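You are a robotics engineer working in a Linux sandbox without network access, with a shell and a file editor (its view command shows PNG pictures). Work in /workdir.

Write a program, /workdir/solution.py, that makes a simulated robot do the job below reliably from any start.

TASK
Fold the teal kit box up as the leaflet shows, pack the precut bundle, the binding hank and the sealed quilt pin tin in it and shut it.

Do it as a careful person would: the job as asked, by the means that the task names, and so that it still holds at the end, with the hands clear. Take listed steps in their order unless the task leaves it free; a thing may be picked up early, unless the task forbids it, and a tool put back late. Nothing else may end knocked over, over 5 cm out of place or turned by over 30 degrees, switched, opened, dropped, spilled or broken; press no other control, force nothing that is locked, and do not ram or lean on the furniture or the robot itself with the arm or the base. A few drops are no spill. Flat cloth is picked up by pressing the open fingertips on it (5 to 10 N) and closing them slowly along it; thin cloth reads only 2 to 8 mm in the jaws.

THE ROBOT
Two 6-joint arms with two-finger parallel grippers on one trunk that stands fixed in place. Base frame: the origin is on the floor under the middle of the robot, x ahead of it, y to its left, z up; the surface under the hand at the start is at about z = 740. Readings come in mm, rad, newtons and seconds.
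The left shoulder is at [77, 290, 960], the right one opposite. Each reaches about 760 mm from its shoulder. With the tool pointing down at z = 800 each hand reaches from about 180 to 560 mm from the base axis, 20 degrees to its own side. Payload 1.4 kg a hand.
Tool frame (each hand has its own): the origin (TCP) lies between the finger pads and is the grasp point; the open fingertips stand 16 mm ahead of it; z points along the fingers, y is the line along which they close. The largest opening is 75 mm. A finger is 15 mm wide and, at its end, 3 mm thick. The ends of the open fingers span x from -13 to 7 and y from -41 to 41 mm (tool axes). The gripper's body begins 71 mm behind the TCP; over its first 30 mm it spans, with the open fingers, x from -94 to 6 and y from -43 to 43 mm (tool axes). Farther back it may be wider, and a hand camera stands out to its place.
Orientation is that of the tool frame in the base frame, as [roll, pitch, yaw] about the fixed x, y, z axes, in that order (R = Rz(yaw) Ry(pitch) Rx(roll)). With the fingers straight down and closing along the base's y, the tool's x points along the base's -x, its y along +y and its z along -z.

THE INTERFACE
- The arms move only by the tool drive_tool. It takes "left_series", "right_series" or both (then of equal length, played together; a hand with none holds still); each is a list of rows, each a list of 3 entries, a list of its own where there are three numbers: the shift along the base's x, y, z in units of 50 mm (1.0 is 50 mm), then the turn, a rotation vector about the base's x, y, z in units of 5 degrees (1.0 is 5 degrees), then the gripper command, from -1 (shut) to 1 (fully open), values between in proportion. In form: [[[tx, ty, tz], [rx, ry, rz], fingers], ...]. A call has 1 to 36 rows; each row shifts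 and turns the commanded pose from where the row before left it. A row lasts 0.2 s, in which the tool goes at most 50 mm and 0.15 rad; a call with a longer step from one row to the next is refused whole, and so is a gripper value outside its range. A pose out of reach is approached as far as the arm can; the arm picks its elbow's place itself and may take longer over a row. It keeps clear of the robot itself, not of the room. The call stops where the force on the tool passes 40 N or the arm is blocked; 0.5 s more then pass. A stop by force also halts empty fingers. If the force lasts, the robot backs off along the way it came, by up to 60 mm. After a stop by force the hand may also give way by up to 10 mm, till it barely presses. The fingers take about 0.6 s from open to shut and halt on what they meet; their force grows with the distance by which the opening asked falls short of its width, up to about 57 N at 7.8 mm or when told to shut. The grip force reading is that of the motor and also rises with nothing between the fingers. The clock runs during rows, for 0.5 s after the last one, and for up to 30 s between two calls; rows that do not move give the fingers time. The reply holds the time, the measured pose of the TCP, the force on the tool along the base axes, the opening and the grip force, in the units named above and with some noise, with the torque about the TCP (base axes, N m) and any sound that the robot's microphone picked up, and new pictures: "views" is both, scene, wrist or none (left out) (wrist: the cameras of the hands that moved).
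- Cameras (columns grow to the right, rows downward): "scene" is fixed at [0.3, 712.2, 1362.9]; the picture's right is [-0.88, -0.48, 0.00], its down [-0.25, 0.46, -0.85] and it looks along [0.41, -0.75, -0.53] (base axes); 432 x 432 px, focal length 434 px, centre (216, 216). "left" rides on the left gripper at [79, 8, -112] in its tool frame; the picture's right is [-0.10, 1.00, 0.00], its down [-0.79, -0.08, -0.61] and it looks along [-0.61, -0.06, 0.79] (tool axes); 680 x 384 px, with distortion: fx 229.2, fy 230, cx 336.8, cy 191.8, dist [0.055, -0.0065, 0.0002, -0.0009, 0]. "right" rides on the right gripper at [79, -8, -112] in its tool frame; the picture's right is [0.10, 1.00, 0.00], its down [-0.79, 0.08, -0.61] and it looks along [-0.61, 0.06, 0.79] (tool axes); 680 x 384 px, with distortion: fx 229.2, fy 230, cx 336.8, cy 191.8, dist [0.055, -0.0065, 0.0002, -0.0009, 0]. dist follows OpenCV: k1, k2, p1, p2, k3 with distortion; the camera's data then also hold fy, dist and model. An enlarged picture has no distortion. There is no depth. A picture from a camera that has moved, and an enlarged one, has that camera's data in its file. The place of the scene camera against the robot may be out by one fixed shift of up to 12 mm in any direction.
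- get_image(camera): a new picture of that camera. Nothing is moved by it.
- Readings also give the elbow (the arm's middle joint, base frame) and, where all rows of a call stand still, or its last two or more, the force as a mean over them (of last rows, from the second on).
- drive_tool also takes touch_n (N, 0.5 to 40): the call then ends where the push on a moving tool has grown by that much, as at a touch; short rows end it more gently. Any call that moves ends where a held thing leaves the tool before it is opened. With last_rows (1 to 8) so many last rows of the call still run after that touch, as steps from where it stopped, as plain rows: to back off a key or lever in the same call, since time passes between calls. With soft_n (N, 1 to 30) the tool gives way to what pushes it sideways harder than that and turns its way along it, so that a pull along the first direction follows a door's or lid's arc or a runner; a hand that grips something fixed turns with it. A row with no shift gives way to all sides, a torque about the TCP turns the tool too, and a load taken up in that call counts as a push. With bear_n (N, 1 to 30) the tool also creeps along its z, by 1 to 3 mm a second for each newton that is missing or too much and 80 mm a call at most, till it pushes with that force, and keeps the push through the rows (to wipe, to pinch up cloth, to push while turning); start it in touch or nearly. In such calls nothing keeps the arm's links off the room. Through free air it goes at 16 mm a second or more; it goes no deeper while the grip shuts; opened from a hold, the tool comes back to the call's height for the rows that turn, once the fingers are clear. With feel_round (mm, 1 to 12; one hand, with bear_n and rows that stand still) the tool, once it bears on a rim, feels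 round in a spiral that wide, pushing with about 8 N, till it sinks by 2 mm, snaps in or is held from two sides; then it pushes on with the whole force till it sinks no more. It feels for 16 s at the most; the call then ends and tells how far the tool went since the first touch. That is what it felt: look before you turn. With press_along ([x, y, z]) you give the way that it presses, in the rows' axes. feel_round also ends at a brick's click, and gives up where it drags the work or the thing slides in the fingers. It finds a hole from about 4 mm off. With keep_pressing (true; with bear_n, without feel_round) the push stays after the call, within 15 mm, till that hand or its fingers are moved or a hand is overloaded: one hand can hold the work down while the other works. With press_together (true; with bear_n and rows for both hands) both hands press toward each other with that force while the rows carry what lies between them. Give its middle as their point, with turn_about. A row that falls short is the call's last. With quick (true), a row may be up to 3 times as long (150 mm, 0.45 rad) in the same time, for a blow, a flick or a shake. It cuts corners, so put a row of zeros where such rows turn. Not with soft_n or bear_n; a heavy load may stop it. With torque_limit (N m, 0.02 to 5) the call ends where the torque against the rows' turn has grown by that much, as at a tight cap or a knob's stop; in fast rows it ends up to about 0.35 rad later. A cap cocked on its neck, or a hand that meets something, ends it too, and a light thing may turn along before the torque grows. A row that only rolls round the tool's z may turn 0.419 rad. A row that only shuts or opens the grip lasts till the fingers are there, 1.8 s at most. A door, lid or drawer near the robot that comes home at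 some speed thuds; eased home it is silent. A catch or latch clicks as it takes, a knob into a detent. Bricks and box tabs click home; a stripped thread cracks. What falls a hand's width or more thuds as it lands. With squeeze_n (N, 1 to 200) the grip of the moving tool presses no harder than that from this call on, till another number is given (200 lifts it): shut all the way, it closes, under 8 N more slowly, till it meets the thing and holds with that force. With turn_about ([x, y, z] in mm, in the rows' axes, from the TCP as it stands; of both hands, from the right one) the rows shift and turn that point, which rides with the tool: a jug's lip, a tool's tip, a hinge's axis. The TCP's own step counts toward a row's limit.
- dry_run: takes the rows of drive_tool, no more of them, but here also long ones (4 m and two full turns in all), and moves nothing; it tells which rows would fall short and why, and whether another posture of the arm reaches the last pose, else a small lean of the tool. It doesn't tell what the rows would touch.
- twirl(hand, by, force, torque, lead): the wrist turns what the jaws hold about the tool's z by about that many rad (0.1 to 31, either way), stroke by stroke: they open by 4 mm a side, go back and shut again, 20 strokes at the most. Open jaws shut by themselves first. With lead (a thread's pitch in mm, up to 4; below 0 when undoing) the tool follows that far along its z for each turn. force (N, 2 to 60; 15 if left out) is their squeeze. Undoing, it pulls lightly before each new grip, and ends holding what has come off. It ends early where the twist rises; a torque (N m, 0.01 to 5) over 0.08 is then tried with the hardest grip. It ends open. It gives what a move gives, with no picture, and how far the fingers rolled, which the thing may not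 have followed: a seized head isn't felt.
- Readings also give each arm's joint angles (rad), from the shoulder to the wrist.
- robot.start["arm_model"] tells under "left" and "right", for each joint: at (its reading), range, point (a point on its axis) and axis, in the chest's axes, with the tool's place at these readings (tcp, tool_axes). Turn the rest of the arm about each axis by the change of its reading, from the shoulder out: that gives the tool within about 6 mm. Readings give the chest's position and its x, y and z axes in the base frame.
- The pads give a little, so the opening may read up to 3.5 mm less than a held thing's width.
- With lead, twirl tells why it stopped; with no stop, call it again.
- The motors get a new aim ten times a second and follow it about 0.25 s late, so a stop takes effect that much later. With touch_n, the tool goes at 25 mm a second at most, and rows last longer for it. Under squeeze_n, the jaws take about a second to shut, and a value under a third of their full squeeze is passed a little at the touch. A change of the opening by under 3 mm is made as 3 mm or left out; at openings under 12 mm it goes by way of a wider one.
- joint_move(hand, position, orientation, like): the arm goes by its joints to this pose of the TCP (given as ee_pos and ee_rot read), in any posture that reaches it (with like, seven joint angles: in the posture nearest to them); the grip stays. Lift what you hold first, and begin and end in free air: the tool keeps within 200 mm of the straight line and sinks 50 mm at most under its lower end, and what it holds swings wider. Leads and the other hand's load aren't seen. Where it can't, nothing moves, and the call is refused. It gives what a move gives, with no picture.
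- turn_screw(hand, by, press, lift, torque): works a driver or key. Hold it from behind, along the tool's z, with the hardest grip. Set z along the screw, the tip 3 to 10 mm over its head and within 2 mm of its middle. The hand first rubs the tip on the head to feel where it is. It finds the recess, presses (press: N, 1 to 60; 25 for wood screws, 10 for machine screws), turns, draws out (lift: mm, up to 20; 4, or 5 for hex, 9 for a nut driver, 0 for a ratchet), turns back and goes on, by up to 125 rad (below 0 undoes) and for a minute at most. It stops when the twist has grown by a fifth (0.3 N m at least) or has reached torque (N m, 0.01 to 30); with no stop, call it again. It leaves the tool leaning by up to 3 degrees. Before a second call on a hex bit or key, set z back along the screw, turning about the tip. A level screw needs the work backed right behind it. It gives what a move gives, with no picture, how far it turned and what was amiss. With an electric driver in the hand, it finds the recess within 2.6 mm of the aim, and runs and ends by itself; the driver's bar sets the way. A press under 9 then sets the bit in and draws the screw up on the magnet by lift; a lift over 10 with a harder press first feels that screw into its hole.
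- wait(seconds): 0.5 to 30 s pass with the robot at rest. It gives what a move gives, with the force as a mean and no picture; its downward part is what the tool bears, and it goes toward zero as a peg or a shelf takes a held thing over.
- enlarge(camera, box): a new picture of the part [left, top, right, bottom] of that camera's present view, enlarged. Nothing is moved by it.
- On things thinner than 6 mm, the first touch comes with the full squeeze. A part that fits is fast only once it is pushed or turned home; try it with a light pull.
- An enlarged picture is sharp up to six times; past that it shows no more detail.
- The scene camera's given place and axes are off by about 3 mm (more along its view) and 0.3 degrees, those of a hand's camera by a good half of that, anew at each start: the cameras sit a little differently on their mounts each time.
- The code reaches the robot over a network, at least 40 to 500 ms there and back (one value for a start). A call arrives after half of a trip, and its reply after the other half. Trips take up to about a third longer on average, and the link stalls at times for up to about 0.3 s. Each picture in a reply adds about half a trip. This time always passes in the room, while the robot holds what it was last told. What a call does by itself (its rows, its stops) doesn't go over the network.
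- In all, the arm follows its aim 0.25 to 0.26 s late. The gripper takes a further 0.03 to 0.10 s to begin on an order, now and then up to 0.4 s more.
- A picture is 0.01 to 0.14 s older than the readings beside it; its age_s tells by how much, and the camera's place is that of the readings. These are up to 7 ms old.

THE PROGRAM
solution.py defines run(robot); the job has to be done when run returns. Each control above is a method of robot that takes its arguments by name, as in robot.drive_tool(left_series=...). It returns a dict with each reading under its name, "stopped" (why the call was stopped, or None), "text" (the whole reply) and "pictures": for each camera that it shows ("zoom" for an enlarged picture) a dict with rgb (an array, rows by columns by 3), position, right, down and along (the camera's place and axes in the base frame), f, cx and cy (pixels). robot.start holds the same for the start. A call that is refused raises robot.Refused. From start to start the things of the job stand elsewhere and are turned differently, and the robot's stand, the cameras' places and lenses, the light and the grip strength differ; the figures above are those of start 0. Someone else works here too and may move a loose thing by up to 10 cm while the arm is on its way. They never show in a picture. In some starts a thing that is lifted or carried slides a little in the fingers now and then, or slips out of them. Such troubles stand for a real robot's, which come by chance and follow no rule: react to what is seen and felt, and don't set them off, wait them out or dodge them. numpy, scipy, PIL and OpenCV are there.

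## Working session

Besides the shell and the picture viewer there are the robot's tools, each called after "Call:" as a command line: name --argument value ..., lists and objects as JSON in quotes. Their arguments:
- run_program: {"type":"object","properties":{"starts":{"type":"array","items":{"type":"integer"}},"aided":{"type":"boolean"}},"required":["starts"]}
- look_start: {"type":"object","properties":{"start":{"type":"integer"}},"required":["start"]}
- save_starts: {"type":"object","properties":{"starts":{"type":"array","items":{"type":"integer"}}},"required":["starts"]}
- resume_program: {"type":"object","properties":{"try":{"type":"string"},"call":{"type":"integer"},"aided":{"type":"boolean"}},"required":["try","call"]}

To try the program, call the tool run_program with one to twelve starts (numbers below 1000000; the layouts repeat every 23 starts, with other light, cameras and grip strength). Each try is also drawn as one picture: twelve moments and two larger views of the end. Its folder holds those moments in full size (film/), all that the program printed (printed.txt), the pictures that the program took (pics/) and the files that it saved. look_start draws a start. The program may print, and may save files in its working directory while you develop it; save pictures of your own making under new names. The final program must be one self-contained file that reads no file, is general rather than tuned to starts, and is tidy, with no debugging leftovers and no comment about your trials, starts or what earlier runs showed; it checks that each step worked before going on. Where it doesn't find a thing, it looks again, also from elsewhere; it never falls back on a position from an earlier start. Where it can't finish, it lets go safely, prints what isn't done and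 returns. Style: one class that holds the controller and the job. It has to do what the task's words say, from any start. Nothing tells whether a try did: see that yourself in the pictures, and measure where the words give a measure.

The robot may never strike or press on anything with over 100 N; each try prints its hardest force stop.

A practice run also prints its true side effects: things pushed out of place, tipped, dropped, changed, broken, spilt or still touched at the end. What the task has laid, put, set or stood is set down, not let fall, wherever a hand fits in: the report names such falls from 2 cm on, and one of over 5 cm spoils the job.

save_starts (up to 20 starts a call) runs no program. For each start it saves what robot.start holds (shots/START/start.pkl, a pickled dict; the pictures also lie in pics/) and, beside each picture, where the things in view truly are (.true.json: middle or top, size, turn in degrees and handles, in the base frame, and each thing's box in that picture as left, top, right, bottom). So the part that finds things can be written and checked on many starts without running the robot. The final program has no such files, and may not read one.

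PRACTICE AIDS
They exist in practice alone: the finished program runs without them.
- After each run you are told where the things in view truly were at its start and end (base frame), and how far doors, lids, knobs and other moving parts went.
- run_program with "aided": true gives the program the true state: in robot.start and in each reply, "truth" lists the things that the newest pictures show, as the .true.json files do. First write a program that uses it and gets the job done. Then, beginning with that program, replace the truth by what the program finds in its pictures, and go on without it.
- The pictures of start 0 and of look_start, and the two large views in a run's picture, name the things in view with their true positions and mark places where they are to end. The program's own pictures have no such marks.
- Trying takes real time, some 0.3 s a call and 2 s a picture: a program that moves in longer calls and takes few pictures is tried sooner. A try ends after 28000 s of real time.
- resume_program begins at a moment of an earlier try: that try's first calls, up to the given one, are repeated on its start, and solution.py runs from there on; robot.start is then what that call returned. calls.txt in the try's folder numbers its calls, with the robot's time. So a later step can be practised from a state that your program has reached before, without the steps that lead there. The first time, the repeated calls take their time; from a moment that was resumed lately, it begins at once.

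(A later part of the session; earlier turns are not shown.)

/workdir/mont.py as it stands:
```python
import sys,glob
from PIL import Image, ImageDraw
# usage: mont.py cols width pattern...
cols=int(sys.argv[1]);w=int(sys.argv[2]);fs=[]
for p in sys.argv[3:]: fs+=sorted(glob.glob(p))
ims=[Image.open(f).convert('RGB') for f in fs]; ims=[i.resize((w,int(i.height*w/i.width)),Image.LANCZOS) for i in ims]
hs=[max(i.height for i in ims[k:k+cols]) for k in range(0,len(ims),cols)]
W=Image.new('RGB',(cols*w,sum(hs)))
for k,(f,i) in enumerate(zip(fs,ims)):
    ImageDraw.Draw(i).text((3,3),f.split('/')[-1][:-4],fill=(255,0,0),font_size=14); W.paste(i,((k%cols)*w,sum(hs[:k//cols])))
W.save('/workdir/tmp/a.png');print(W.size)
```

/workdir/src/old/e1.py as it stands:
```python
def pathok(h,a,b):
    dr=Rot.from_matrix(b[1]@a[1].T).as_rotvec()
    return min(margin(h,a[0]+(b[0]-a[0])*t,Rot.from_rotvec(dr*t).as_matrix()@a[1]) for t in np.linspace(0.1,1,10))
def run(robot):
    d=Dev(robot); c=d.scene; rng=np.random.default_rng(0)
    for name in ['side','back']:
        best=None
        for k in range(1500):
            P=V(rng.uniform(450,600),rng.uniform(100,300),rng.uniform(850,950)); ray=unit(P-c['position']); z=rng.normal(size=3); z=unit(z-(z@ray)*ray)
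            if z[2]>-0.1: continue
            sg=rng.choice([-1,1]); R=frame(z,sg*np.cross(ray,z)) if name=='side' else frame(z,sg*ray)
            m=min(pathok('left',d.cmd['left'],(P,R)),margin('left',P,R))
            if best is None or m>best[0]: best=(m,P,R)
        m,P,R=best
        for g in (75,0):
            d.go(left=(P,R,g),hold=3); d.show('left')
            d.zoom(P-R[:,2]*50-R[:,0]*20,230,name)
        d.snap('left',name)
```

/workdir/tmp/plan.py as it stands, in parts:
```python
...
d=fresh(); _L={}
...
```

```bash
cd /workdir && cat src/d_fold.py && cat src/dev.py && cat src/e1.py src/e2.py mk.sh
```

```text
    # ---------------------------------------------------------------- handling the card

    def hold(self, hand, point, axes, gap=0.0, force=14.0, brace=(0, 0)):
        """Pins the blank to the table with the fingertips, pushing partly along the fingers to spare the wrist."""
        push = force * (0.25 * axes[:, 2] * (1, 1, 0) - UP) + vec(*brace, 0)
        self.travel(hand, self.aim(vec(*point, 22), axes, gap))
        self.move(40, **{hand: [self.aim(vec(*point, 5), axes, gap), self.aim(vec(*point, 3), axes, gap, -4 * UP),
                                self.aim(vec(*point, 3), axes, gap, push)]})

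    def drag(self, shift, swing, reach=95):
        """One stroke of both hands on the flat blank; it follows by about half of the fingers' way."""
        ways = {}
        for hand, s in SIDE.items():
            ways[hand] = []
            for t in np.linspace(0, 1, 4 + int(abs(swing) / 10)):
                arm = turn(2, np.radians((t - 0.5) * swing)) @ vec(0, s * reach, 0)
                tip = vec(*(self.box[:2] + (t - 0.2) * shift), TABLE + 3) + arm
                ways[hand].append(Aim(tip, self.natural(hand, tip, 28), 0.0, -7 * UP))
        for hand, way in ways.items():
            self.travel(hand, way[0]._replace(tip=way[0].tip + 22 * UP, force=np.zeros(3)))
        self.move(50, **{hand: [self.aimed(hand, -20 * UP), way[0]] for hand, way in ways.items()})
        self.move(70, **{hand: [b._replace(force=b.force + 2.5 * unit(b.tip - a.tip)) for a, b in zip(way, way[1:])]
                         for hand, way in ways.items()})
        self.move(**{hand: [self.aimed(hand, self.tip(hand) - self.aimed(hand).tip + up * UP, force=np.zeros(3))
                            for up in (0, 45)] for hand in ways})

    def slide_blank(self, goal):
        for _ in range(16):
            shift, swing = goal[:2] - self.box[:2], wrap(goal[2] - self.box[2])
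            way = np.linalg.norm(shift)
            if way < 12 and abs(swing) < 4:
                return
            shift, swing = shift * min(1, 50 / way), np.clip(swing, -32, 32)
            self.drag(shift * (1.25 + 4 / max(way, 8)), swing * (1.5 + 6 / max(abs(swing), 3)))
            self.box = self.box + (*shift, swing)
            self.look('left', 'right', box=(12, 12, 6))
        raise Setback('the blank does not slide into place')

    def crease_force(self, name, angle, lever):
        """The force that holds a crease at an angle: card springs back by two fifths of its bend."""
        length = np.ptp(PANELS[name].outline @ PANELS[name].axis)
        return max(0.3, CREASE_STIFFNESS * length * min(angle - self.fold[name], 6.6 + 0.4 * angle) / lever)

    def lift_edge(self, hand, name, point, folds, squeeze):
        """Curls a short flap up by the friction of one finger on its end, far enough to set its crease."""
        outward, point, gap = vec(np.sign(point[0]), 0, 0), vec(*point, 0), 55.0
        start = self.on_panel(name, point)[0]
        axes = turn(1, np.arcsin((start[2] + 8) / gap) * outward[0]) @ leaning(90, 3)
        edge = start * (1, 1, 0) - axes[:, 1] * np.sign(axes[:, 1] @ outward) * gap / 2
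        self.travel(hand, self.aim(edge + 9 * outward + (30 + start[2]) * UP, axes, gap))
        self.move(40, free=True, **{hand: self.aim(edge + 9 * outward + 5 * UP, axes, gap)})
        self.move(20, **{hand: self.aim(edge + 8 * outward, axes, gap, -2.5 * UP)})
        self.move(15, **{hand: [self.aim(edge, axes, gap, -2 * UP - 3.3 * outward)] * 2})
        self.show(hand, 'in')
        way = []
        for t in np.linspace(0, 1, 9):
            now = {key: self.fold[key] + t * (angle - self.fold[key]) for key, angle in folds.items()}
            place, normal = self.on_panel(name, point, now)
            along = self.on_panel(name, point - outward, now)[0] - place
            push = min(squeeze, 2.8 + 10 * t) * along + self.crease_force(name, now[name], 55) * normal
            way.append(self.aim(edge + place - start, axes, gap, push))
        for leg in (way[:3],way[3:6],way[6:]):
            self.move(25, **{hand: leg})
            self.show(hand, 'up'); self.call('get_image', camera=hand); self.angles()
        self.move(60, **{hand: way[-2:2:-2]})
        self.withdraw(hand, 18 * outward + 15 * UP)

    def arc(self, name, table, angles, inward=0.0, side='left'):
        """Aims that push a panel round its crease with shut fingers.

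        The table's rows give, by angle: the place along the crease, the radius and the tool's heading, lean and roll
        (as for the left half of the box).
        """
        panel, table, way = PANELS[name], np.array(table, float), []
        parent, shift = self.panel_frames()[panel.parent]
        hinge, axis = vec(*panel.hinge, 1.5), vec(*panel.axis, 0)
        for angle in angles:
            _, along, radius, *tool = (np.interp(angle, table[:, 0], column) for column in table.T)
            outward, normal = np.array([np.cross(UP, axis), UP]) @ spin(axis * np.radians(angle)).T
            force = self.crease_force(name, angle, radius) * (normal - inward * outward)
            place, axes = sided(side, along * np.abs(axis), leaning(*tool))
            way.append(self.aim(shift + parent @ (hinge + place + radius * outward), axes, 0.0, parent @ force))
        return way

    def get_under(self, hand, first, offset):
        """Slides the shut fingers along the table from an offset in the box frame to the first aim of a stroke."""
        offset, first = self.box_frame()[1] @ offset, first._replace(force=np.zeros(3))
        self.travel(hand, first._replace(tip=first.tip + 1.5 * offset + 25 * UP))
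        self.move(50, free=True, **{hand: first._replace(tip=first.tip + offset + 2 * UP)})
        self.settle(hand)
        self.move(40, **{hand: first._replace(force=-unit(offset))})

    def go_back(self, hand, way):
        self.move(100, **{hand: [aim._replace(force=np.zeros(3)) for aim in way[::-1]]})

    # ---------------------------------------------------------------- the folds

    def raise_lid(self):
        self.hold('right', (-20, 5), leaning(95, 28), 70, 15)
        for _ in range(5):
            if self.on_panel('left wing', vec(-135, 190, 0))[0][2] > 9:
                break
            self.lift_edge('left', 'tuck', (-45, 283), (0, 1), {'back': 18, 'lid': 33, 'tuck': 3}, (-1, 0), 24,
                           3.0 if self.fold['lid'] < 2 else 1.8)
            self.inspect('left', doubts={'back': 2, 'lid': 6, 'tuck': 2}, box=(3, 3, 2))

    def start_front_wall(self):
        self.withdraw('right', (0, 0, 20))
        self.hold('right', (-20, -78), leaning(95, 28), 70, 15)
        table = (125, -104, 236, -12, 60, 90), (179.5, -106, 238, 0, 60, 90)
        way = [aim._replace(force=0.7 * UP) for aim in self.arc('front', table, np.linspace(179.5, 131, 8))]
        self.get_under('left', way[0], (-42, 8, 0))
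        self.move(70, left=way[1:])
        self.note('tilted', 'left')
        self.go_back('left', way[1:])
        self.withdraw('left', (-60, 20, 0))
        self.withdraw('right', (0, 0, 20))
        self.fold['front'] = 12
        self.inspect('left', 'right', doubts={'front': 8, 'back': 5, 'lid': 5, 'left wing': 5})

    def start_back_wall(self):
        self.hold('right', (-20, 5), leaning(95, 28), 70, 15)
        table = (1, -106, 120, 0, 60, 90), (90, -98, 136, -18, 60, 90)
        way = self.arc('back', table, np.linspace(1, 86, 9), -0.2)
        self.get_under('left', way[0], (-42, 8, 0))
        self.push_along('left', way[1:], within=8)
        self.note('part', 'left')
        self.go_back('left', way[3:])
        self.withdraw('left', (-60, 20, 0))
        self.fold['back'] = 32
        self.inspect('left', doubts={'back': 8, 'lid': 8, 'left wing': 8})
        self.withdraw('right', (0, 0, 20))

    def finish_back_wall(self, angle=172):
        self.hold('right', (-80, -27), leaning(92, 54, 89), force=9.5)
        self.look('left', box=(3, 3, 2))
        table = ((10, -84, 64, -20, 60, 90), (50, -76, 58, -25, 60, 90), (90, -70, 52, -25, 52, 90),
                 (120, -62, 52, -35, 36, 88), (150, -55, 52, -45, 20, 85))
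        way = self.arc('back', table, np.linspace(self.fold['back'] - 14, angle - 5, 15), 0.1)
        self.get_under('left', way[0], (-50, 25, 0))
        self.push_along('left', way[1:-2])
        self.push_along('left', [aim._replace(force=1.5 * aim.force) for aim in way[-2:]], most=10)
        self.note('over', 'left')
        self.go_back('left', way[4:])
        self.withdraw('left', (-50, 30, 20))
        self.fold.update({'back': 92, 'lid': -4, 'left back ear': -35, 'right back ear': -35})
        self.inspect('left', doubts={'back': 12, 'lid': 8, 'left wing': 8, 'left back ear': 12, 'right back ear': 12})
        self.withdraw('right', (0, 0, 20))

    def fold_front_wall(self, angle=155):
        self.park('right')
        self.hold('left', (-28, 14), leaning(13, 28, -15), force=22, brace=(0, -2.5))
        self.inspect('right', doubts={'front': 8}, box=(3, 3, 2))
        table = (0, 28, 48, 85, 59, -72), (150, 28, 50, 103, 59, -90)
        way = self.arc('front', table, np.linspace(3, angle - 5, 13), 0.1)
        self.get_under('right', way[0], (-3, -24, 0))
        self.note('under', 'right')
        self.push_along('right', way[1:])
        self.note('over', 'right')
        self.go_back('right', way[4:])
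        self.withdraw('right', (0, -30, 20))
        self.fold.update({'front': 84, 'left front ear': -9, 'right front ear': -9})
        self.inspect('right', doubts={'front': 30})
        self.withdraw('left', (0, 0, 20))

    def front_grip(self, hand, angle=None, force=0.0):
        """The aim of a hand that pinches the front wall on its own side."""
        angle = self.fold['front'] if angle is None else angle
        point = self.on_panel('front', vec(-50, -91, 1.5), {'front': angle})[0]
        return self.aim(*sided(hand, point, turn(0, np.radians(90 - angle)) @ leaning(0, 38)), 0.0,
                        force * vec(0.15 * SIDE[hand], 0, -1))

    def take_box(self, hand):
        self.approach(hand, self.front_grip(hand)._replace(gap=34.0), 45)
        width = self.grip(hand, 0.0)
        self.log('width', width)

    def let_go_box(self, hand):
        self.move(40, **{hand: self.front_grip(hand)})
        self.grip(hand, 26.0)
        self.back_out(hand, 50)

    def shift_box(self, hand, goal):
        """Slides the box to a pose by its front wall."""
        start, way = self.box.copy(), []
        change = vec(*(goal[:2] - start[:2]), wrap(goal[2] - start[2]))
        for t in np.linspace(0, 1, 3 + int(abs(change[2]) / 12)):
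            self.box = start + t * change
            aim = self.front_grip(hand)
            way.append(aim._replace(tip=aim.tip + 2 * UP))
        self.move(70, **{hand: way + [self.front_grip(hand)]})

    def tip_box(self, hand, degrees):
        """The aim at which a hand that pinches the front wall has tipped the box toward its own side."""
        pivot = self.aim(vec(-(98 if self.fold[f'{hand} inner'] > 45 else 219) * SIDE[hand], 0, 0), DOWN).tip
        swing, level = spin(self.box_frame()[1][:, 1] * -np.radians(degrees) * SIDE[hand]), self.front_grip(hand)
        return level._replace(tip=pivot + swing @ (level.tip - pivot), axes=swing @ level.axes, force=0.4 * UP)

    def fold_ear(self, side, wall, angle=152):
        name = f'{side} {wall} ear'
        table = {'back': ((-72, 88, 62, 20, 49, 55), (-25, 88, 43, 18, 48, 75), (150, 88, 43, 38, 54, 103)),
                 'front': ((-35, -88, 43, 25, 48, 8), (150, -88, 43, 1, 50, 8))}[wall]
        way = self.arc(name, table, np.linspace(self.fold[name] - {'back': 32, 'front': 24}[wall], angle - 6, 12), 0.1, side)
        self.approach(side, way[0])
        self.push_along(side, way[1:], most=3)
        self.note('over', side)
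        self.go_back(side, way[6:])
        self.back_out(side)
        self.fold[name] = 82

    def right_back_wall(self, side):
        table = (40, -84, 42, 6, 59, 90), (90, -84, 42, 0, 59, 90)
        way = self.arc('back', table, np.linspace(self.fold['back'] - 28, 86, 4), 0.1, side)
        self.approach(side, way[0], 45)
        self.push_along(side, [aim._replace(force=1.5 * unit(aim.force)) for aim in way[1:]], most=1.5)
        self.note('upright', side)
        self.go_back(side, way[1:])
        self.back_out(side, 45)
        self.note('free', side)

    def rolling(self, side, rows):
        """Aims for rolling a side wall; a row has the leading fingertip's place, the tool's tilt, the gap and the force."""
        way = []
        for x, z, tilt, gap, pitch, fx, fz in rows:
            tilted = turn(1, -np.radians(tilt))
            point, axes = sided(side, vec(x, 3, z) - tilted[:, 0] * gap / 2, tilted @ leaning(90, pitch))
            way.append(self.aim(point, axes, gap, (fx * SIDE[side], 0, fz)))
        return way

    def raise_side(self, side):
        holder, way = OTHER[side], self.rolling(side, (
            (-202, 6, 50, 0, 30, 0.1, 0.3), (-203, 25, 50, 0, 30, 0.2, 1), (-194, 50, 50, 0, 30, 0.5, 1), (-174, 74, 50, 20, 30, 0.9, 0.8),
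            (-149, 92, 50, 50, 32, 1.2, 0.6), (-124, 101, 50, 72, 34, 1.5, 0.3), (-102, 103, 50, 72, 36, 1.8, 0)))
        self.move(40, **{holder: self.tip_box(holder, 7)})
        self.get_under(side, way[0], (-30 * SIDE[side], 0, 0))
        self.move(40, **{holder: [self.front_grip(holder), self.front_grip(holder, 72, 15)]})
        self.note('down', side)
        self.push_along(side, way[1:], most=2, within=4)
        self.move(40, **{holder: self.front_grip(holder, 90, 15)})
        self.note('up', side)
        self.mark('up')

    def roll_side(self, side):
        self.push_along(side, self.rolling(side, (
            (-89, 104, 50, 72, 40, 2.5, -0.5), (-77, 101, 50, 72, 40, 2.5, -1.2), (-66, 94, 50, 72, 40, 2.5, -2.5),
            (-55, 79, 42, 63, 40, 1.5, -3), (-50, 62, 30, 59, 40, 1, -3.5))), most=3, within=4)
        for aim in self.rolling(side, (
                (-53, 44, 18, 51, 40, 1, -3.5), (-63, 31, 7, 38, 40, 1, -2.5), (-75, 27, 2, 26, 40, 0.7, -1.5), (-84, 26, 0, 17, 40, 0.3, -1))):
            with suppress(Setback):
                self.move(40, **{side: aim})
        self.log('width', self.grip(side, 0.0, 10))
        self.note('pinch', side)
        self.mark('pinch')
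        for force in (8, 14, 20, 26):
            with suppress(Setback):
                self.move(40, **{side: self.aimed(side, -3 * UP, force=-force * UP)})
            self.note('press', side)
        self.move(40, **{side: self.aimed(side, self.tip(side) - self.aimed(side).tip, force=np.zeros(3))})
        self.grip(side, 40.0)
        self.note('open', side)
        self.back_out(side, 55)


import pickle, base64, time
from PIL import Image
np.set_printoptions(precision=1, suppress=True, linewidth=200)
TRUE={'front wall':'front','back wall':'back','lid':'lid','tuck flap':'tuck'}
for s_ in SIDE:
    for a_,b_ in (('front ear','front ear'),('back ear','back ear'),('outer wall','outer'),('wall top','top'),('inner wall','inner'),('lid wing','wing')): TRUE[f'{s_} {a_}']=f'{s_} {b_}'
class Dev(KitBoxPacker):
    def __init__(s,robot):
        s.calls=0; s.n=0; s.T={}; s.tfold={}; s.tbox=None; s.scene_cam=None
        if STATE:
            s.robot=robot; s.reading=robot.start; s.__dict__.update(pickle.loads(base64.b64decode(STATE)))
        else:
            KitBoxPacker.__init__(s,robot); s.tfold=dict(s.fold); s.scene_cam={k:v for k,v in robot.start['pictures']['scene'].items() if k!='rgb'}
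        s.take(robot.start)
    def log(s,*a): print(*a)
    def take(s,r):
        if r.get('truth') and r.get('pictures'): s.fresh={TRUE.get(t['name'].replace('teal kit box ','')) for t in r['truth']}|getattr(s,'fresh',set())
        elif not r.get('pictures'): s.fresh=set()
        for t in r.get('truth') or []:
            n=t['name'].replace('teal kit box ',''); s.T[n]=t
            if n in TRUE: s.tfold[TRUE[n]]=t['now']
            if n=='teal kit box': s.tbox=vec(*t['centre'][:2],t['yaw'])
    def call(s,tool,**a):
        r=KitBoxPacker.call(s,tool,**a); s.calls+=1; s.take(r)
        extra=[l for l in r['text'].split('\n') if l and not l.startswith(('left_','right_','left joints','right joints','chest','clock','truth','stops so far'))]
        if extra and tool=='drive_tool': print('  >>',extra)
        for cam,p in (r.get('pictures') or {}).items():
            s.n+=1; Image.fromarray(p['rgb']).save(f'p{s.n:03d}_{cam}.png')
            pickle.dump({'pic':p,'cam':cam,'q':{h:s.joints(h) for h in SIDE},'reading':{k:v for k,v in s.reading.items() if k not in('pictures','truth')},'bias':dict(s.bias),'lead':{h:v.copy() for h,v in s.lead.items()},'mounts':s.mounts,'gap':dict(s.gap),'box':s.box,'fold':dict(s.fold),'tbox':s.tbox,'tfold':dict(s.tfold),'T':dict(s.T),'seen':[t['name'] for t in r.get('truth') or []]},open(f'p{s.n:03d}_{cam}.pkl','wb'))
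        return r
    def mark(s,name):
        st={k:v for k,v in s.__dict__.items() if k not in('robot','reading')}
        open(f'state_{name}.txt','w').write(base64.b64encode(pickle.dumps(st)).decode()); print('MARK',name,s.calls,'t=%.0f'%s.reading['clock'])
    def show(s,h,tag=''):
        a=s.aimed(h); B=s.box_frame()[1]; print(f"{tag} {h[0]} p={s.in_box(s.tip(h))} err={(s.tip(h)-a.tip)@B} F={a.force@B} w={s.reading[h+'_gripper_width']}")
    def trace(s,h,a,extra,off):
        B=s.box_frame()[1]; o=OTHER[h]
        if TRACE: print('   ',s.in_box(a.tip).round(),'e',(s.tip(h)-a.tip)@B,'F%.1f+%.1f'%(np.linalg.norm(a.force),extra),(off@B).round(),s.in_box(s.tip(o)).round())
    def angles(s,tag=''):
        print(tag,s.tbox,s.T['teal kit box'].get('tilt'),' '.join(f"{abbr(n)}={v:.0f}{'' if n in s.fresh else '?'}" for n,v in s.tfold.items() if abs(v)>.5))
    def zoom(s,p=(0,20,50),size=380,tag=None):
        c=s.scene_cam; d=s.aim(vec(*p),DOWN).tip-c['position']; u=216+c['f']*vec(d@c['right'],d@c['down'])/(d@c['along']); k=int(size/2*c['f']/np.linalg.norm(d)); u=np.clip(u,k,432-k).astype(int)
        s.call('enlarge',camera='scene',box=[int(u[0]-k),int(u[1]-k),int(u[0]+k),int(u[1]+k)])
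        if tag: s.angles(tag)
class Aided(Dev):
    def look(s,*cams,**k):
        v=KitBoxPacker.look(s,*cams,**k); ds=k.get('doubts') or {}
        print('look',s.box,s.tbox is not None and s.box-s.tbox,' '.join(f"{abbr(n)}={s.fold[n]:.0f}/{s.tfold[n]:.0f}" for n in s.fold if n in ds or abs(s.fold[n]-s.tfold[n])>5))
        if CHEAT:
            for n in s.fold:
                if abs(s.fold[n]-s.tfold[n])>CHEAT and n in s.fresh: s.fold[n]=s.tfold[n]
        return v
    def inspect(s,*hands,**k):
        if not ORACLE: return KitBoxPacker.inspect(s,*hands,**k)
        if getattr(s,'DRY',0): return
        for h in hands: s.take_stand(h,k.get('doubts') or {},(5,5,3),[]); s.call('get_image',camera=h)
        s.call('get_image',camera='scene'); s.fold.update(s.tfold); s.box=s.tbox+(5,-1,0); s.angles('oracle')
    def note(s,tag,hand=None):
        if hand: s.show(hand,tag)
        if ZOOM: s.zoom(tag=tag)
def abbr(n): return ''.join(w[0] for w in n.split()) if ' ' in n else n
ORACLE=True; ZOOM=True; CHEAT=0; TRACE=True
def run(robot):
    global TRACE; TRACE=False
    d=Aided(robot)
    d.roll_side('right'); d.note('end'); d.mark('d')
def run(robot):
    d=Aided(robot); d.look(); rng=np.random.default_rng(1)
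    d.park('left'); d.park('right')
    c=d.aim(vec(0,50,0),DOWN).tip
    for hand,s in SIDE.items():
        n=0; P=[]
        while len(P)<34:
            p=vec(rng.uniform(260,640),s*rng.uniform(-130,260),rng.uniform(775,900))
            az=np.degrees(np.arctan2(p[1]-300*s,p[0]-60))+rng.uniform(-80,80)
            A=leaning(az,rng.uniform(0,62),rng.uniform(-100,100)); q=d.inverse(hand,p,A)
            if d.joint_room(q)<.1 or d.clearances(hand,q[None],0).min()<12: continue
            cam=p+A@vec(79,0,-128); look=A@vec(-.61,0,.79)
            if unit(c-cam)@look<np.cos(np.radians(32)) or cam[2]<850 or unit(c-cam)[2]>-.45: continue
            P.append((p,A))
        for p,A in P:
            try: d.travel(hand,Aim(p,A,0.,np.zeros(3)))
            except Setback as e: print(e); continue
            d.call('get_image',camera=hand)
        d.park(hand)
#!/bin/bash
# mk.sh exp.py [statefile]
cd /workdir
{ cat src/[a-d]_*.py; if [ -n "$2" ]; then echo "STATE='$(cat $2)'"; else echo "STATE=None"; fi; cat src/dev.py $1; } > solution.py && python3 -m py_compile solution.py
```

```bash
cd /workdir && ls runs | tail -8 && ls runs/053_start19 runs/053_start19/pics | head -60 && cat runs/053_start19/printed.txt | tail -40; ls; ls tmp | head -100
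```

```text
046_start19
047_start19
048_start19
049_start19
050_start19
051_start19
052_start19
053_start19
runs/053_start19:
calls.txt
film
film.png
p069_zoom.pkl
p069_zoom.png
p070_zoom.pkl
p070_zoom.png
p071_zoom.pkl
p071_zoom.png
p072_zoom.pkl
p072_zoom.png
p073_zoom.pkl
p073_zoom.png
p074_zoom.pkl
p074_zoom.png
p075_zoom.pkl
p075_zoom.png
pics
printed.txt
solution.py
state_d.txt
state_pinch.txt

runs/053_start19/pics:
361_zoom.json
361_zoom.png
374_zoom.json
374_zoom.png
376_zoom.json
376_zoom.png
378_zoom.json
378_zoom.png
380_zoom.json
380_zoom.png
382_zoom.json
382_zoom.png
386_zoom.json
386_zoom.png
388_zoom.json
388_zoom.png
width 8.8
pinch r p=[94.1  0.9 23.1] err=[ 1.6 -2.1 -2.9] F=[-0.3 -0.  -1. ] w=8.8
pinch [449.   0. -89.] 0 front=91 back=83 lid=-5? lfe=-18 lbe=-37? lw=13? lo=1 lt=1 li=1? rfe=90 rbe=90 ro=90 rt=70 ri=110
MARK pinch 321 t=552
press r p=[95.1 -0.5 22.5] err=[ 2.6 -3.5 -0.6] F=[ 0.  0. -8.] w=8.8
press [449.   0. -89.] 0 front=91 back=83 lid=-5? lfe=-18 lbe=-37? lw=13? lo=1 lt=1 li=1? rfe=90 rbe=90 ro=90 rt=70 ri=110
press r p=[97.6 -1.2 21.8] err=[ 5.1 -4.1  1.8] F=[  0.   0. -14.] w=8.8
press [449.   0. -89.] 0 front=91 back=83 lid=-5? lfe=-18 lbe=-37? lw=13? lo=1 lt=1 li=1? rfe=90 rbe=90 ro=90 rt=70 ri=110
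press r p=[96.8 -0.3 21.6] err=[ 4.3 -3.3  4.6] F=[  0.   0. -20.] w=8.8
press [449.   0. -89.] 0 front=91 back=83 lid=-5? lfe=-18 lbe=-37? lw=13? lo=1 lt=1 li=1? rfe=90 rbe=90 ro=90 rt=70 ri=110
press r p=[96.6  0.1 21.5] err=[ 4.2 -2.8  7.5] F=[  0.   0. -26.] w=8.8
press [449.   0. -89.] 0 front=91 back=83 lid=-5? lfe=-18 lbe=-37? lw=13? lo=1 lt=1 li=1? rfe=90 rbe=90 ro=90 rt=72 ri=108
open r p=[93.4  2.9 22.8] err=[-3.2  2.8  1.3] F=[0. 0. 0.] w=39.9
open [449.   0. -89.] 0 front=91 back=83 lid=-5? lfe=-18 lbe=-37? lw=13? lo=1 lt=1 li=1? rfe=90 rbe=90 ro=90 rt=72 ri=107
end [449.   0. -89.] 0 front=91 back=83 lid=-5? lfe=-18 lbe=-37? lw=13? lo=1 lt=1 li=1? rfe=90 rbe=90 ro=90 rt=72 ri=107
MARK d 334 t=563
__pycache__
dry.py
mk.sh
mont.py
pics
runs
shots
solution.py
src
start0
tmp
a.png
cal.py
dry
err.py
g1.py
g2.py
g3.py
g4.py
g5.py
g6.py
g7.py
id.py
kin0.py
o1.txt
o2.txt
off.py
ov.py
ov2.py
p1.py
p2.py
p3.py
p4.py
p5.py
plan.py
rect.npy
rect.py
scenes0.png
scenes1.png
state_cal19.txt
t1.py
t2.py
t3.py
t4.py
t5.py
t6.py
t7.py
t8.py
t9.py
top.py
top2.py
wide.pkl
```

View /workdir/start0/pics/000_scene.png

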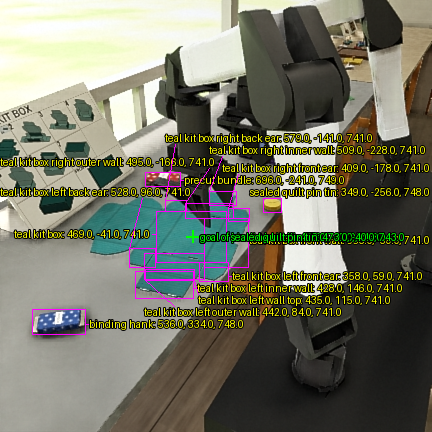

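```bash
cd /workdir
python3 mont.py 3 1300 runs/053_start19/p07[0345]_zoom.png; cat tmp/plan.py; cat tmp/off.py; cat tmp/p5.py; cat dry.py; tail -20 runs/053_start19/calls.txt
```

```text
(3900, 2600)
exec(open('/workdir/tmp/off.py').read())
from scipy.spatial import ConvexHull
_g=open('/workdir/src/geo.py').read(); exec(_g[_g.index('def boxv'):_g.index('_H={}')])
d=fresh(); _L={}
def hull(g):
    g=round(g/5)*5
    if g not in _L: _L[g]=np.concatenate([surf(v,6 if i in(0,2) else 14) for i,v in enumerate(pieces(g))])
    return _L[g]
EDG={n:(p.outline,np.array([unit(e)[::-1]*(1,-1) for e in np.roll(p.outline,-1,0)-p.outline])) for n,p in PANELS.items()}
for n,p in PANELS.items():
    H=ConvexHull(p.outline); EDG[n]=H.equations
_F={}
def frames(f):
    k=tuple(sorted(f.items()))
    if k not in _F: d.fold={n:0. for n in d.fold}; _F[k]=d.panel_frames(f)
    return _F[k]
def cardist(f,P,skip=()):
    out=[]
    for n,(R,t) in frames(f).items():
        if n in skip: out.append(np.full(len(P),999.)); continue
        Q=(P-t)@R; e=(Q[:,:2]@EDG[n][:,:2].T+EDG[n][:,2]).max(1); out.append(np.hypot(np.maximum(e,0),np.maximum(np.abs(Q[:,2]-1.5)-1.5,0)))
    out=np.array(out); return out.min(0),out.argmin(0)
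NAMES=list(PANELS)
def evalu(box,f,hands,skip=()):
    d.box=np.array(box,float); out=[]; qs={}
    for h,p,R,g in hands:
        a=d.aim(vec(*p),R,g); q=d.inverse(h,a.tip,a.axes); qs[h]=q
        H=hull(g); H=H[-H[:,2]>14]; P=H@R.T+p; c,w=cardist(f,P,skip); sc=np.maximum(1,60/-H[:,2]); i=(c*sc).argmin()
        r=dict(room=d.joint_room(q),card=(c*sc)[i]-1.0*(c<1).sum(),who=(NAMES[w[i]],H[i].round().tolist()),table=((P[:,2]-1)*sc).min(),arm=99)
        if q is not None:
            C,rad=d.spheres(h,q[None],g); k=rad>=35; c,w=cardist(f,d.in_box(C[0][k])); r['arm']=min((c-rad[k]).min(),d.clearances(h,q[None],g)[0,1][rad>=30].min()+8); _F.pop((),0)
        out.append(r)
    gap=99
    if len(hands)==2 and all(q is not None for q in qs.values()):
        (A,ra),(B,rb)=[d.spheres(h,qs[h][None],g) for h,p,R,g in hands]; gap=(np.linalg.norm(A[0][:,None]-B[0],axis=-1)-ra[:,None]-rb).min()
    return out,gap
def near(box): return [np.add(box,e) for e in((15,-12,5),(15,12,-5),(-15,0,0))]
def score(box,states,skip=()):
    v=[]
    for f,*hands in states:
        rs,gap=evalu(box,f,hands,skip); v.append((gap-22)/14)
        for r in rs: v+=[r['room']/.2,r['card']/12,r['table']/6,r['arm']/15]
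        for b in near(box):
            d.box=b
            for h,p,R,g in hands: a=d.aim(vec(*p),R,g); v.append(d.joint_room(d.inverse(h,a.tip,a.axes))/.15)
    v=np.array(v); return -np.log(np.exp(-4*np.clip(v,-30,2)).sum())/4
def rep(box,states,skip=()):
    for f,*hands in states:
        rs,gap=evalu(box,f,hands,skip); print(' | '.join(f"{h[0][0]} {np.round(h[1])} m={r['room']:.2f} c={r['card']:.0f} {r['who'][0]}{np.int_(r['who'][1])} t={min(99,r['table']):.0f} a={min(99,r['arm']):.0f}" for h,r in zip(hands,rs)),f'gap={gap:.0f}' if gap!=99 else '')
def search(fn,x0,sd,n=12,pop=24,seed=0,lo=None,hi=None):
    rng=np.random.default_rng(seed); m=np.array(x0,float); sd=np.array(sd,float); best=(fn(m),m)
    for i in range(n):
        X=m+sd*rng.standard_normal((pop,len(m))); X[0]=best[1]
        if lo is not None: X=np.clip(X,lo,hi)
        s=np.array([fn(x) for x in X]); k=np.argsort(-s)[:pop//4]
        if s[k[0]]>best[0]: best=(s[k[0]],X[k[0]])
        sd=.6*sd+.4*np.sqrt(((X[k]-m)**2).mean(0)); m=X[k].mean(0)
    return best
def best(box,make,starts,sd,skip=(),bonus=lambda x:0,**kw):
    R=[search(lambda x:score(box,make(x),skip)+bonus(x),x0,sd,**kw) for x0 in starts]
    for s,x in R: print('score %.2f'%s,np.round(x).astype(int).tolist())
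    x=max(R,key=lambda r:r[0])[1]; rep(box,make(x),skip); return x
def on(f,n,x,y,z=1.5): R,t=frames(f)[n]; return R@vec(x,y,z)+t
def lerp(a,b,t): return np.asarray(a,float)*(1-t)+np.asarray(b,float)*t
def draw(f,hands,az=-60,el=30,size=420,span=620):
    a,e=np.radians([az,el]); view=vec(np.cos(e)*np.cos(a),np.cos(e)*np.sin(a),np.sin(e)); rt=vec(-np.sin(a),np.cos(a),0); up=np.cross(view,rt); tri=[]
    def add(v,col):
        H=ConvexHull(v)
        for t,eq in zip(v[H.simplices],H.equations):
            if eq[:3]@view>0: tri.append((t,np.array(col)*(.45+.55*abs(eq[:3]@unit(view+vec(0,0,.8)+.5*rt)))))
    for n,(R,t) in frames(f).items(): add(np.array([[x,y,z] for x,y in PANELS[n].outline for z in(0,3)])@R.T+t,(40,190,190))
    for h,p,R,g in hands:
        for v in pieces(g): add(v@R.T+p,(230,120,90) if h=='left' else (130,130,240))
    img=np.full((size,size,3),235,np.uint8); Zb=np.full((size,size),-1e9); yy,xx=np.mgrid[:size,:size]
    for t,col in tri:
        t=t-vec(0,20,60); u=np.c_[t@rt,-t@up]*size/span+size/2; m=np.zeros((size,size),np.uint8); cv2.fillConvexPoly(m,np.round(u*16).astype('i4'),1,shift=4)
        try: c=np.linalg.solve(np.c_[u,np.ones(3)],t@view)
        except Exception: continue
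        k=m>0; z=np.clip(c[0]*xx[k]+c[1]*yy[k]+c[2],(t@view).min(),(t@view).max()); ok=z>Zb[k]; Zb[yy[k][ok],xx[k][ok]]=z[ok]; img[yy[k][ok],xx[k][ok]]=col
    return img
def strength(box,h,p,R,f=None):
    d.box=np.array(box,float); a=d.aim(vec(*p),R,0,(0.25*R[:,2]*(1,1,0)-UP) if f is None else f); q=d.inverse(h,a.tip,a.axes)
    if q is None: return 0
    return 1/(np.abs(d.jacobian(h,q)@a.force/JOINT_STIFFNESS)/(MOST_WIND-JOINT_LAG)).max()
import sys,glob,pickle,base64
src=''.join(open(f).read() for f in sorted(glob.glob('/workdir/src/[a-d]_*.py')))
exec(src)
np.set_printoptions(precision=1,suppress=True,linewidth=200)
class Fake:
    start=pickle.load(open('/workdir/shots/19/start.pkl','rb'))
def fresh(state=None):
    d=KitBoxPacker(Fake()); d.log=print
    if state: d.__dict__.update(pickle.loads(base64.b64decode(open(state).read())))
    return d
from PIL import Image
def load(d,f):
    D=pickle.load(open(f,'rb')); d.reading=D['reading']; d.__dict__.update({k:D[k] for k in ('bias','lead','mounts') if k in D and 'lead' in D}); return D,d.view('scene' if D['cam']=='zoom' else D['cam'],D['pic'])
def overlay(d,v,box,folds,k=1):
    im=cv2.resize(v.rgb,None,fx=k,fy=k); A,S=d.placed_panels(box,folds); h=cv2.resize(v.hidden,None,fx=k,fy=k)>0; im[h]=im[h]*.6+vec(60,0,60)
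    for p,a,s,z in zip(PANELS.values(),A,S,d.faces_seen(v,A,S)):
        u,dep=project(v,p.outline@a[:,:2].T+s+z*a[:,2])
        if dep.min()>15: cv2.polylines(im,[np.round(((u+.5)*k-.5)*8).astype('i4')],True,(255,255,0),1,cv2.LINE_AA,3)
    for u in d.match_rim(v,A,S,3)[2]: cv2.circle(im,tuple(np.round((u+.5)*k-.5).astype(int).tolist()),1,(255,0,0),-1)
    return im
def sheet(ims,cols=2,w=None):
    if w: ims=[cv2.resize(i,(w,i.shape[0]*w//i.shape[1]),interpolation=cv2.INTER_AREA) for i in ims]
    H=max(i.shape[0] for i in ims); ims=[np.pad(i,((0,H-i.shape[0]),(0,0),(0,0))) for i in ims]
    while len(ims)%cols: ims.append(ims[0]*0)
    Image.fromarray(np.vstack([np.hstack(ims[i:i+cols]) for i in range(0,len(ims),cols)])).save('/workdir/tmp/a.png')
exec(open('/workdir/tmp/plan.py').read())
box=(452,0,-90)
F={'lid':-5,'left wing':12,'front':82,'left front ear':-20,'right front ear':-20,'right back ear':-38,'back':91}
def pt(a,r,al): return on(F|{'left back ear':a},'left back ear',-95-r,al)
def make(x):
    R=leaning(*x[2:5]); p=pt(x[0],x[1],88)
    return [(F|{'left back ear':e},('left',p-k*R[:,2],R,0)) for e,k in((-46,0),(-46,25),(-36,0))]
x=best(box,make,[[-68,56,16,42,72],[-68,56,20,42,20]],[4,3,6,5,20],lo=[-80,45,-20,25,-180],hi=[-55,62,50,55,180],n=10)
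def make(x):
    return [(F|{'left back ear':e},('left',pt(e-6,43,88),leaning(*x),0)) for e in(-20,10)]
x=best(box,make,[[14,42,72],[20,42,20]],[6,5,20],lo=[-20,25,-180],hi=[50,55,180],n=8,skip=('left back ear',))
# runs solution.py without physics: checks reach and routes
import sys,pickle,os,numpy as np
os.makedirs('/workdir/tmp/dry',exist_ok=True); os.chdir('/workdir/tmp/dry')
G={'__name__':'x'}; exec(compile(open('/workdir/solution.py').read(),'solution.py','exec'),G); A=G['Aided']; K=G['KitBoxPacker']
V='-v' in sys.argv
def play(s,paths,free=False,**o):
    for h,p in paths.items():
        Q=np.array([x[0] for x in p]); room=min(s.joint_room(q) for q in Q); C=s.clearances(h,Q,max(x[1] for x in p)); C[:,1,s.spheres(h,Q[:1],0)[1]<30]=99; c=C.min((0,2)).round()
        s.target[h],s.gap[h],s.force[h]=p[-1]; s.command[h]=p[-1][0]
        if V or room<.08 or c[1:].min()<0: print('   ',sys._getframe(2).f_code.co_name,sys._getframe(2).f_lineno,h,len(p),s.in_box(s.tip(h)).round(),'room %.2f'%room,c)
A.play=play; A.joints=lambda s,h:s.target[h] if hasattr(s,'target') and h in s.target else np.delete(np.array(s.reading[h+'_joint angles'],float),2)
A.look=lambda s,*a,**k:[]; A.note=lambda s,*a,**k:None; A.call=lambda s,*a,**k:s.reading; A.show=lambda *a:None; A.trace=lambda *a:None; A.angles=lambda *a:None; A.zoom=lambda *a,**k:None; A.mark=lambda s,n:print('mark',n); A.take=lambda *a:None; A.DRY=True
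class R: start=pickle.load(open('/workdir/shots/19/start.pkl','rb'))
G['run'](R()); print('dry ok')
315 546.2 s drive_tool
316 547.5 s drive_tool
317 549.0 s drive_tool
318 550.1 s drive_tool
319 551.1 s drive_tool
320 552.3 s drive_tool
321 552.5 s enlarge
322 553.6 s drive_tool
323 553.8 s enlarge
324 555.0 s drive_tool
325 555.1 s enlarge
326 556.2 s drive_tool
327 556.4 s enlarge
328 557.6 s drive_tool
329 557.7 s enlarge
330 560.0 s drive_tool
331 561.2 s drive_tool
332 561.3 s enlarge
333 563.1 s drive_tool
334 563.2 s enlarge
```

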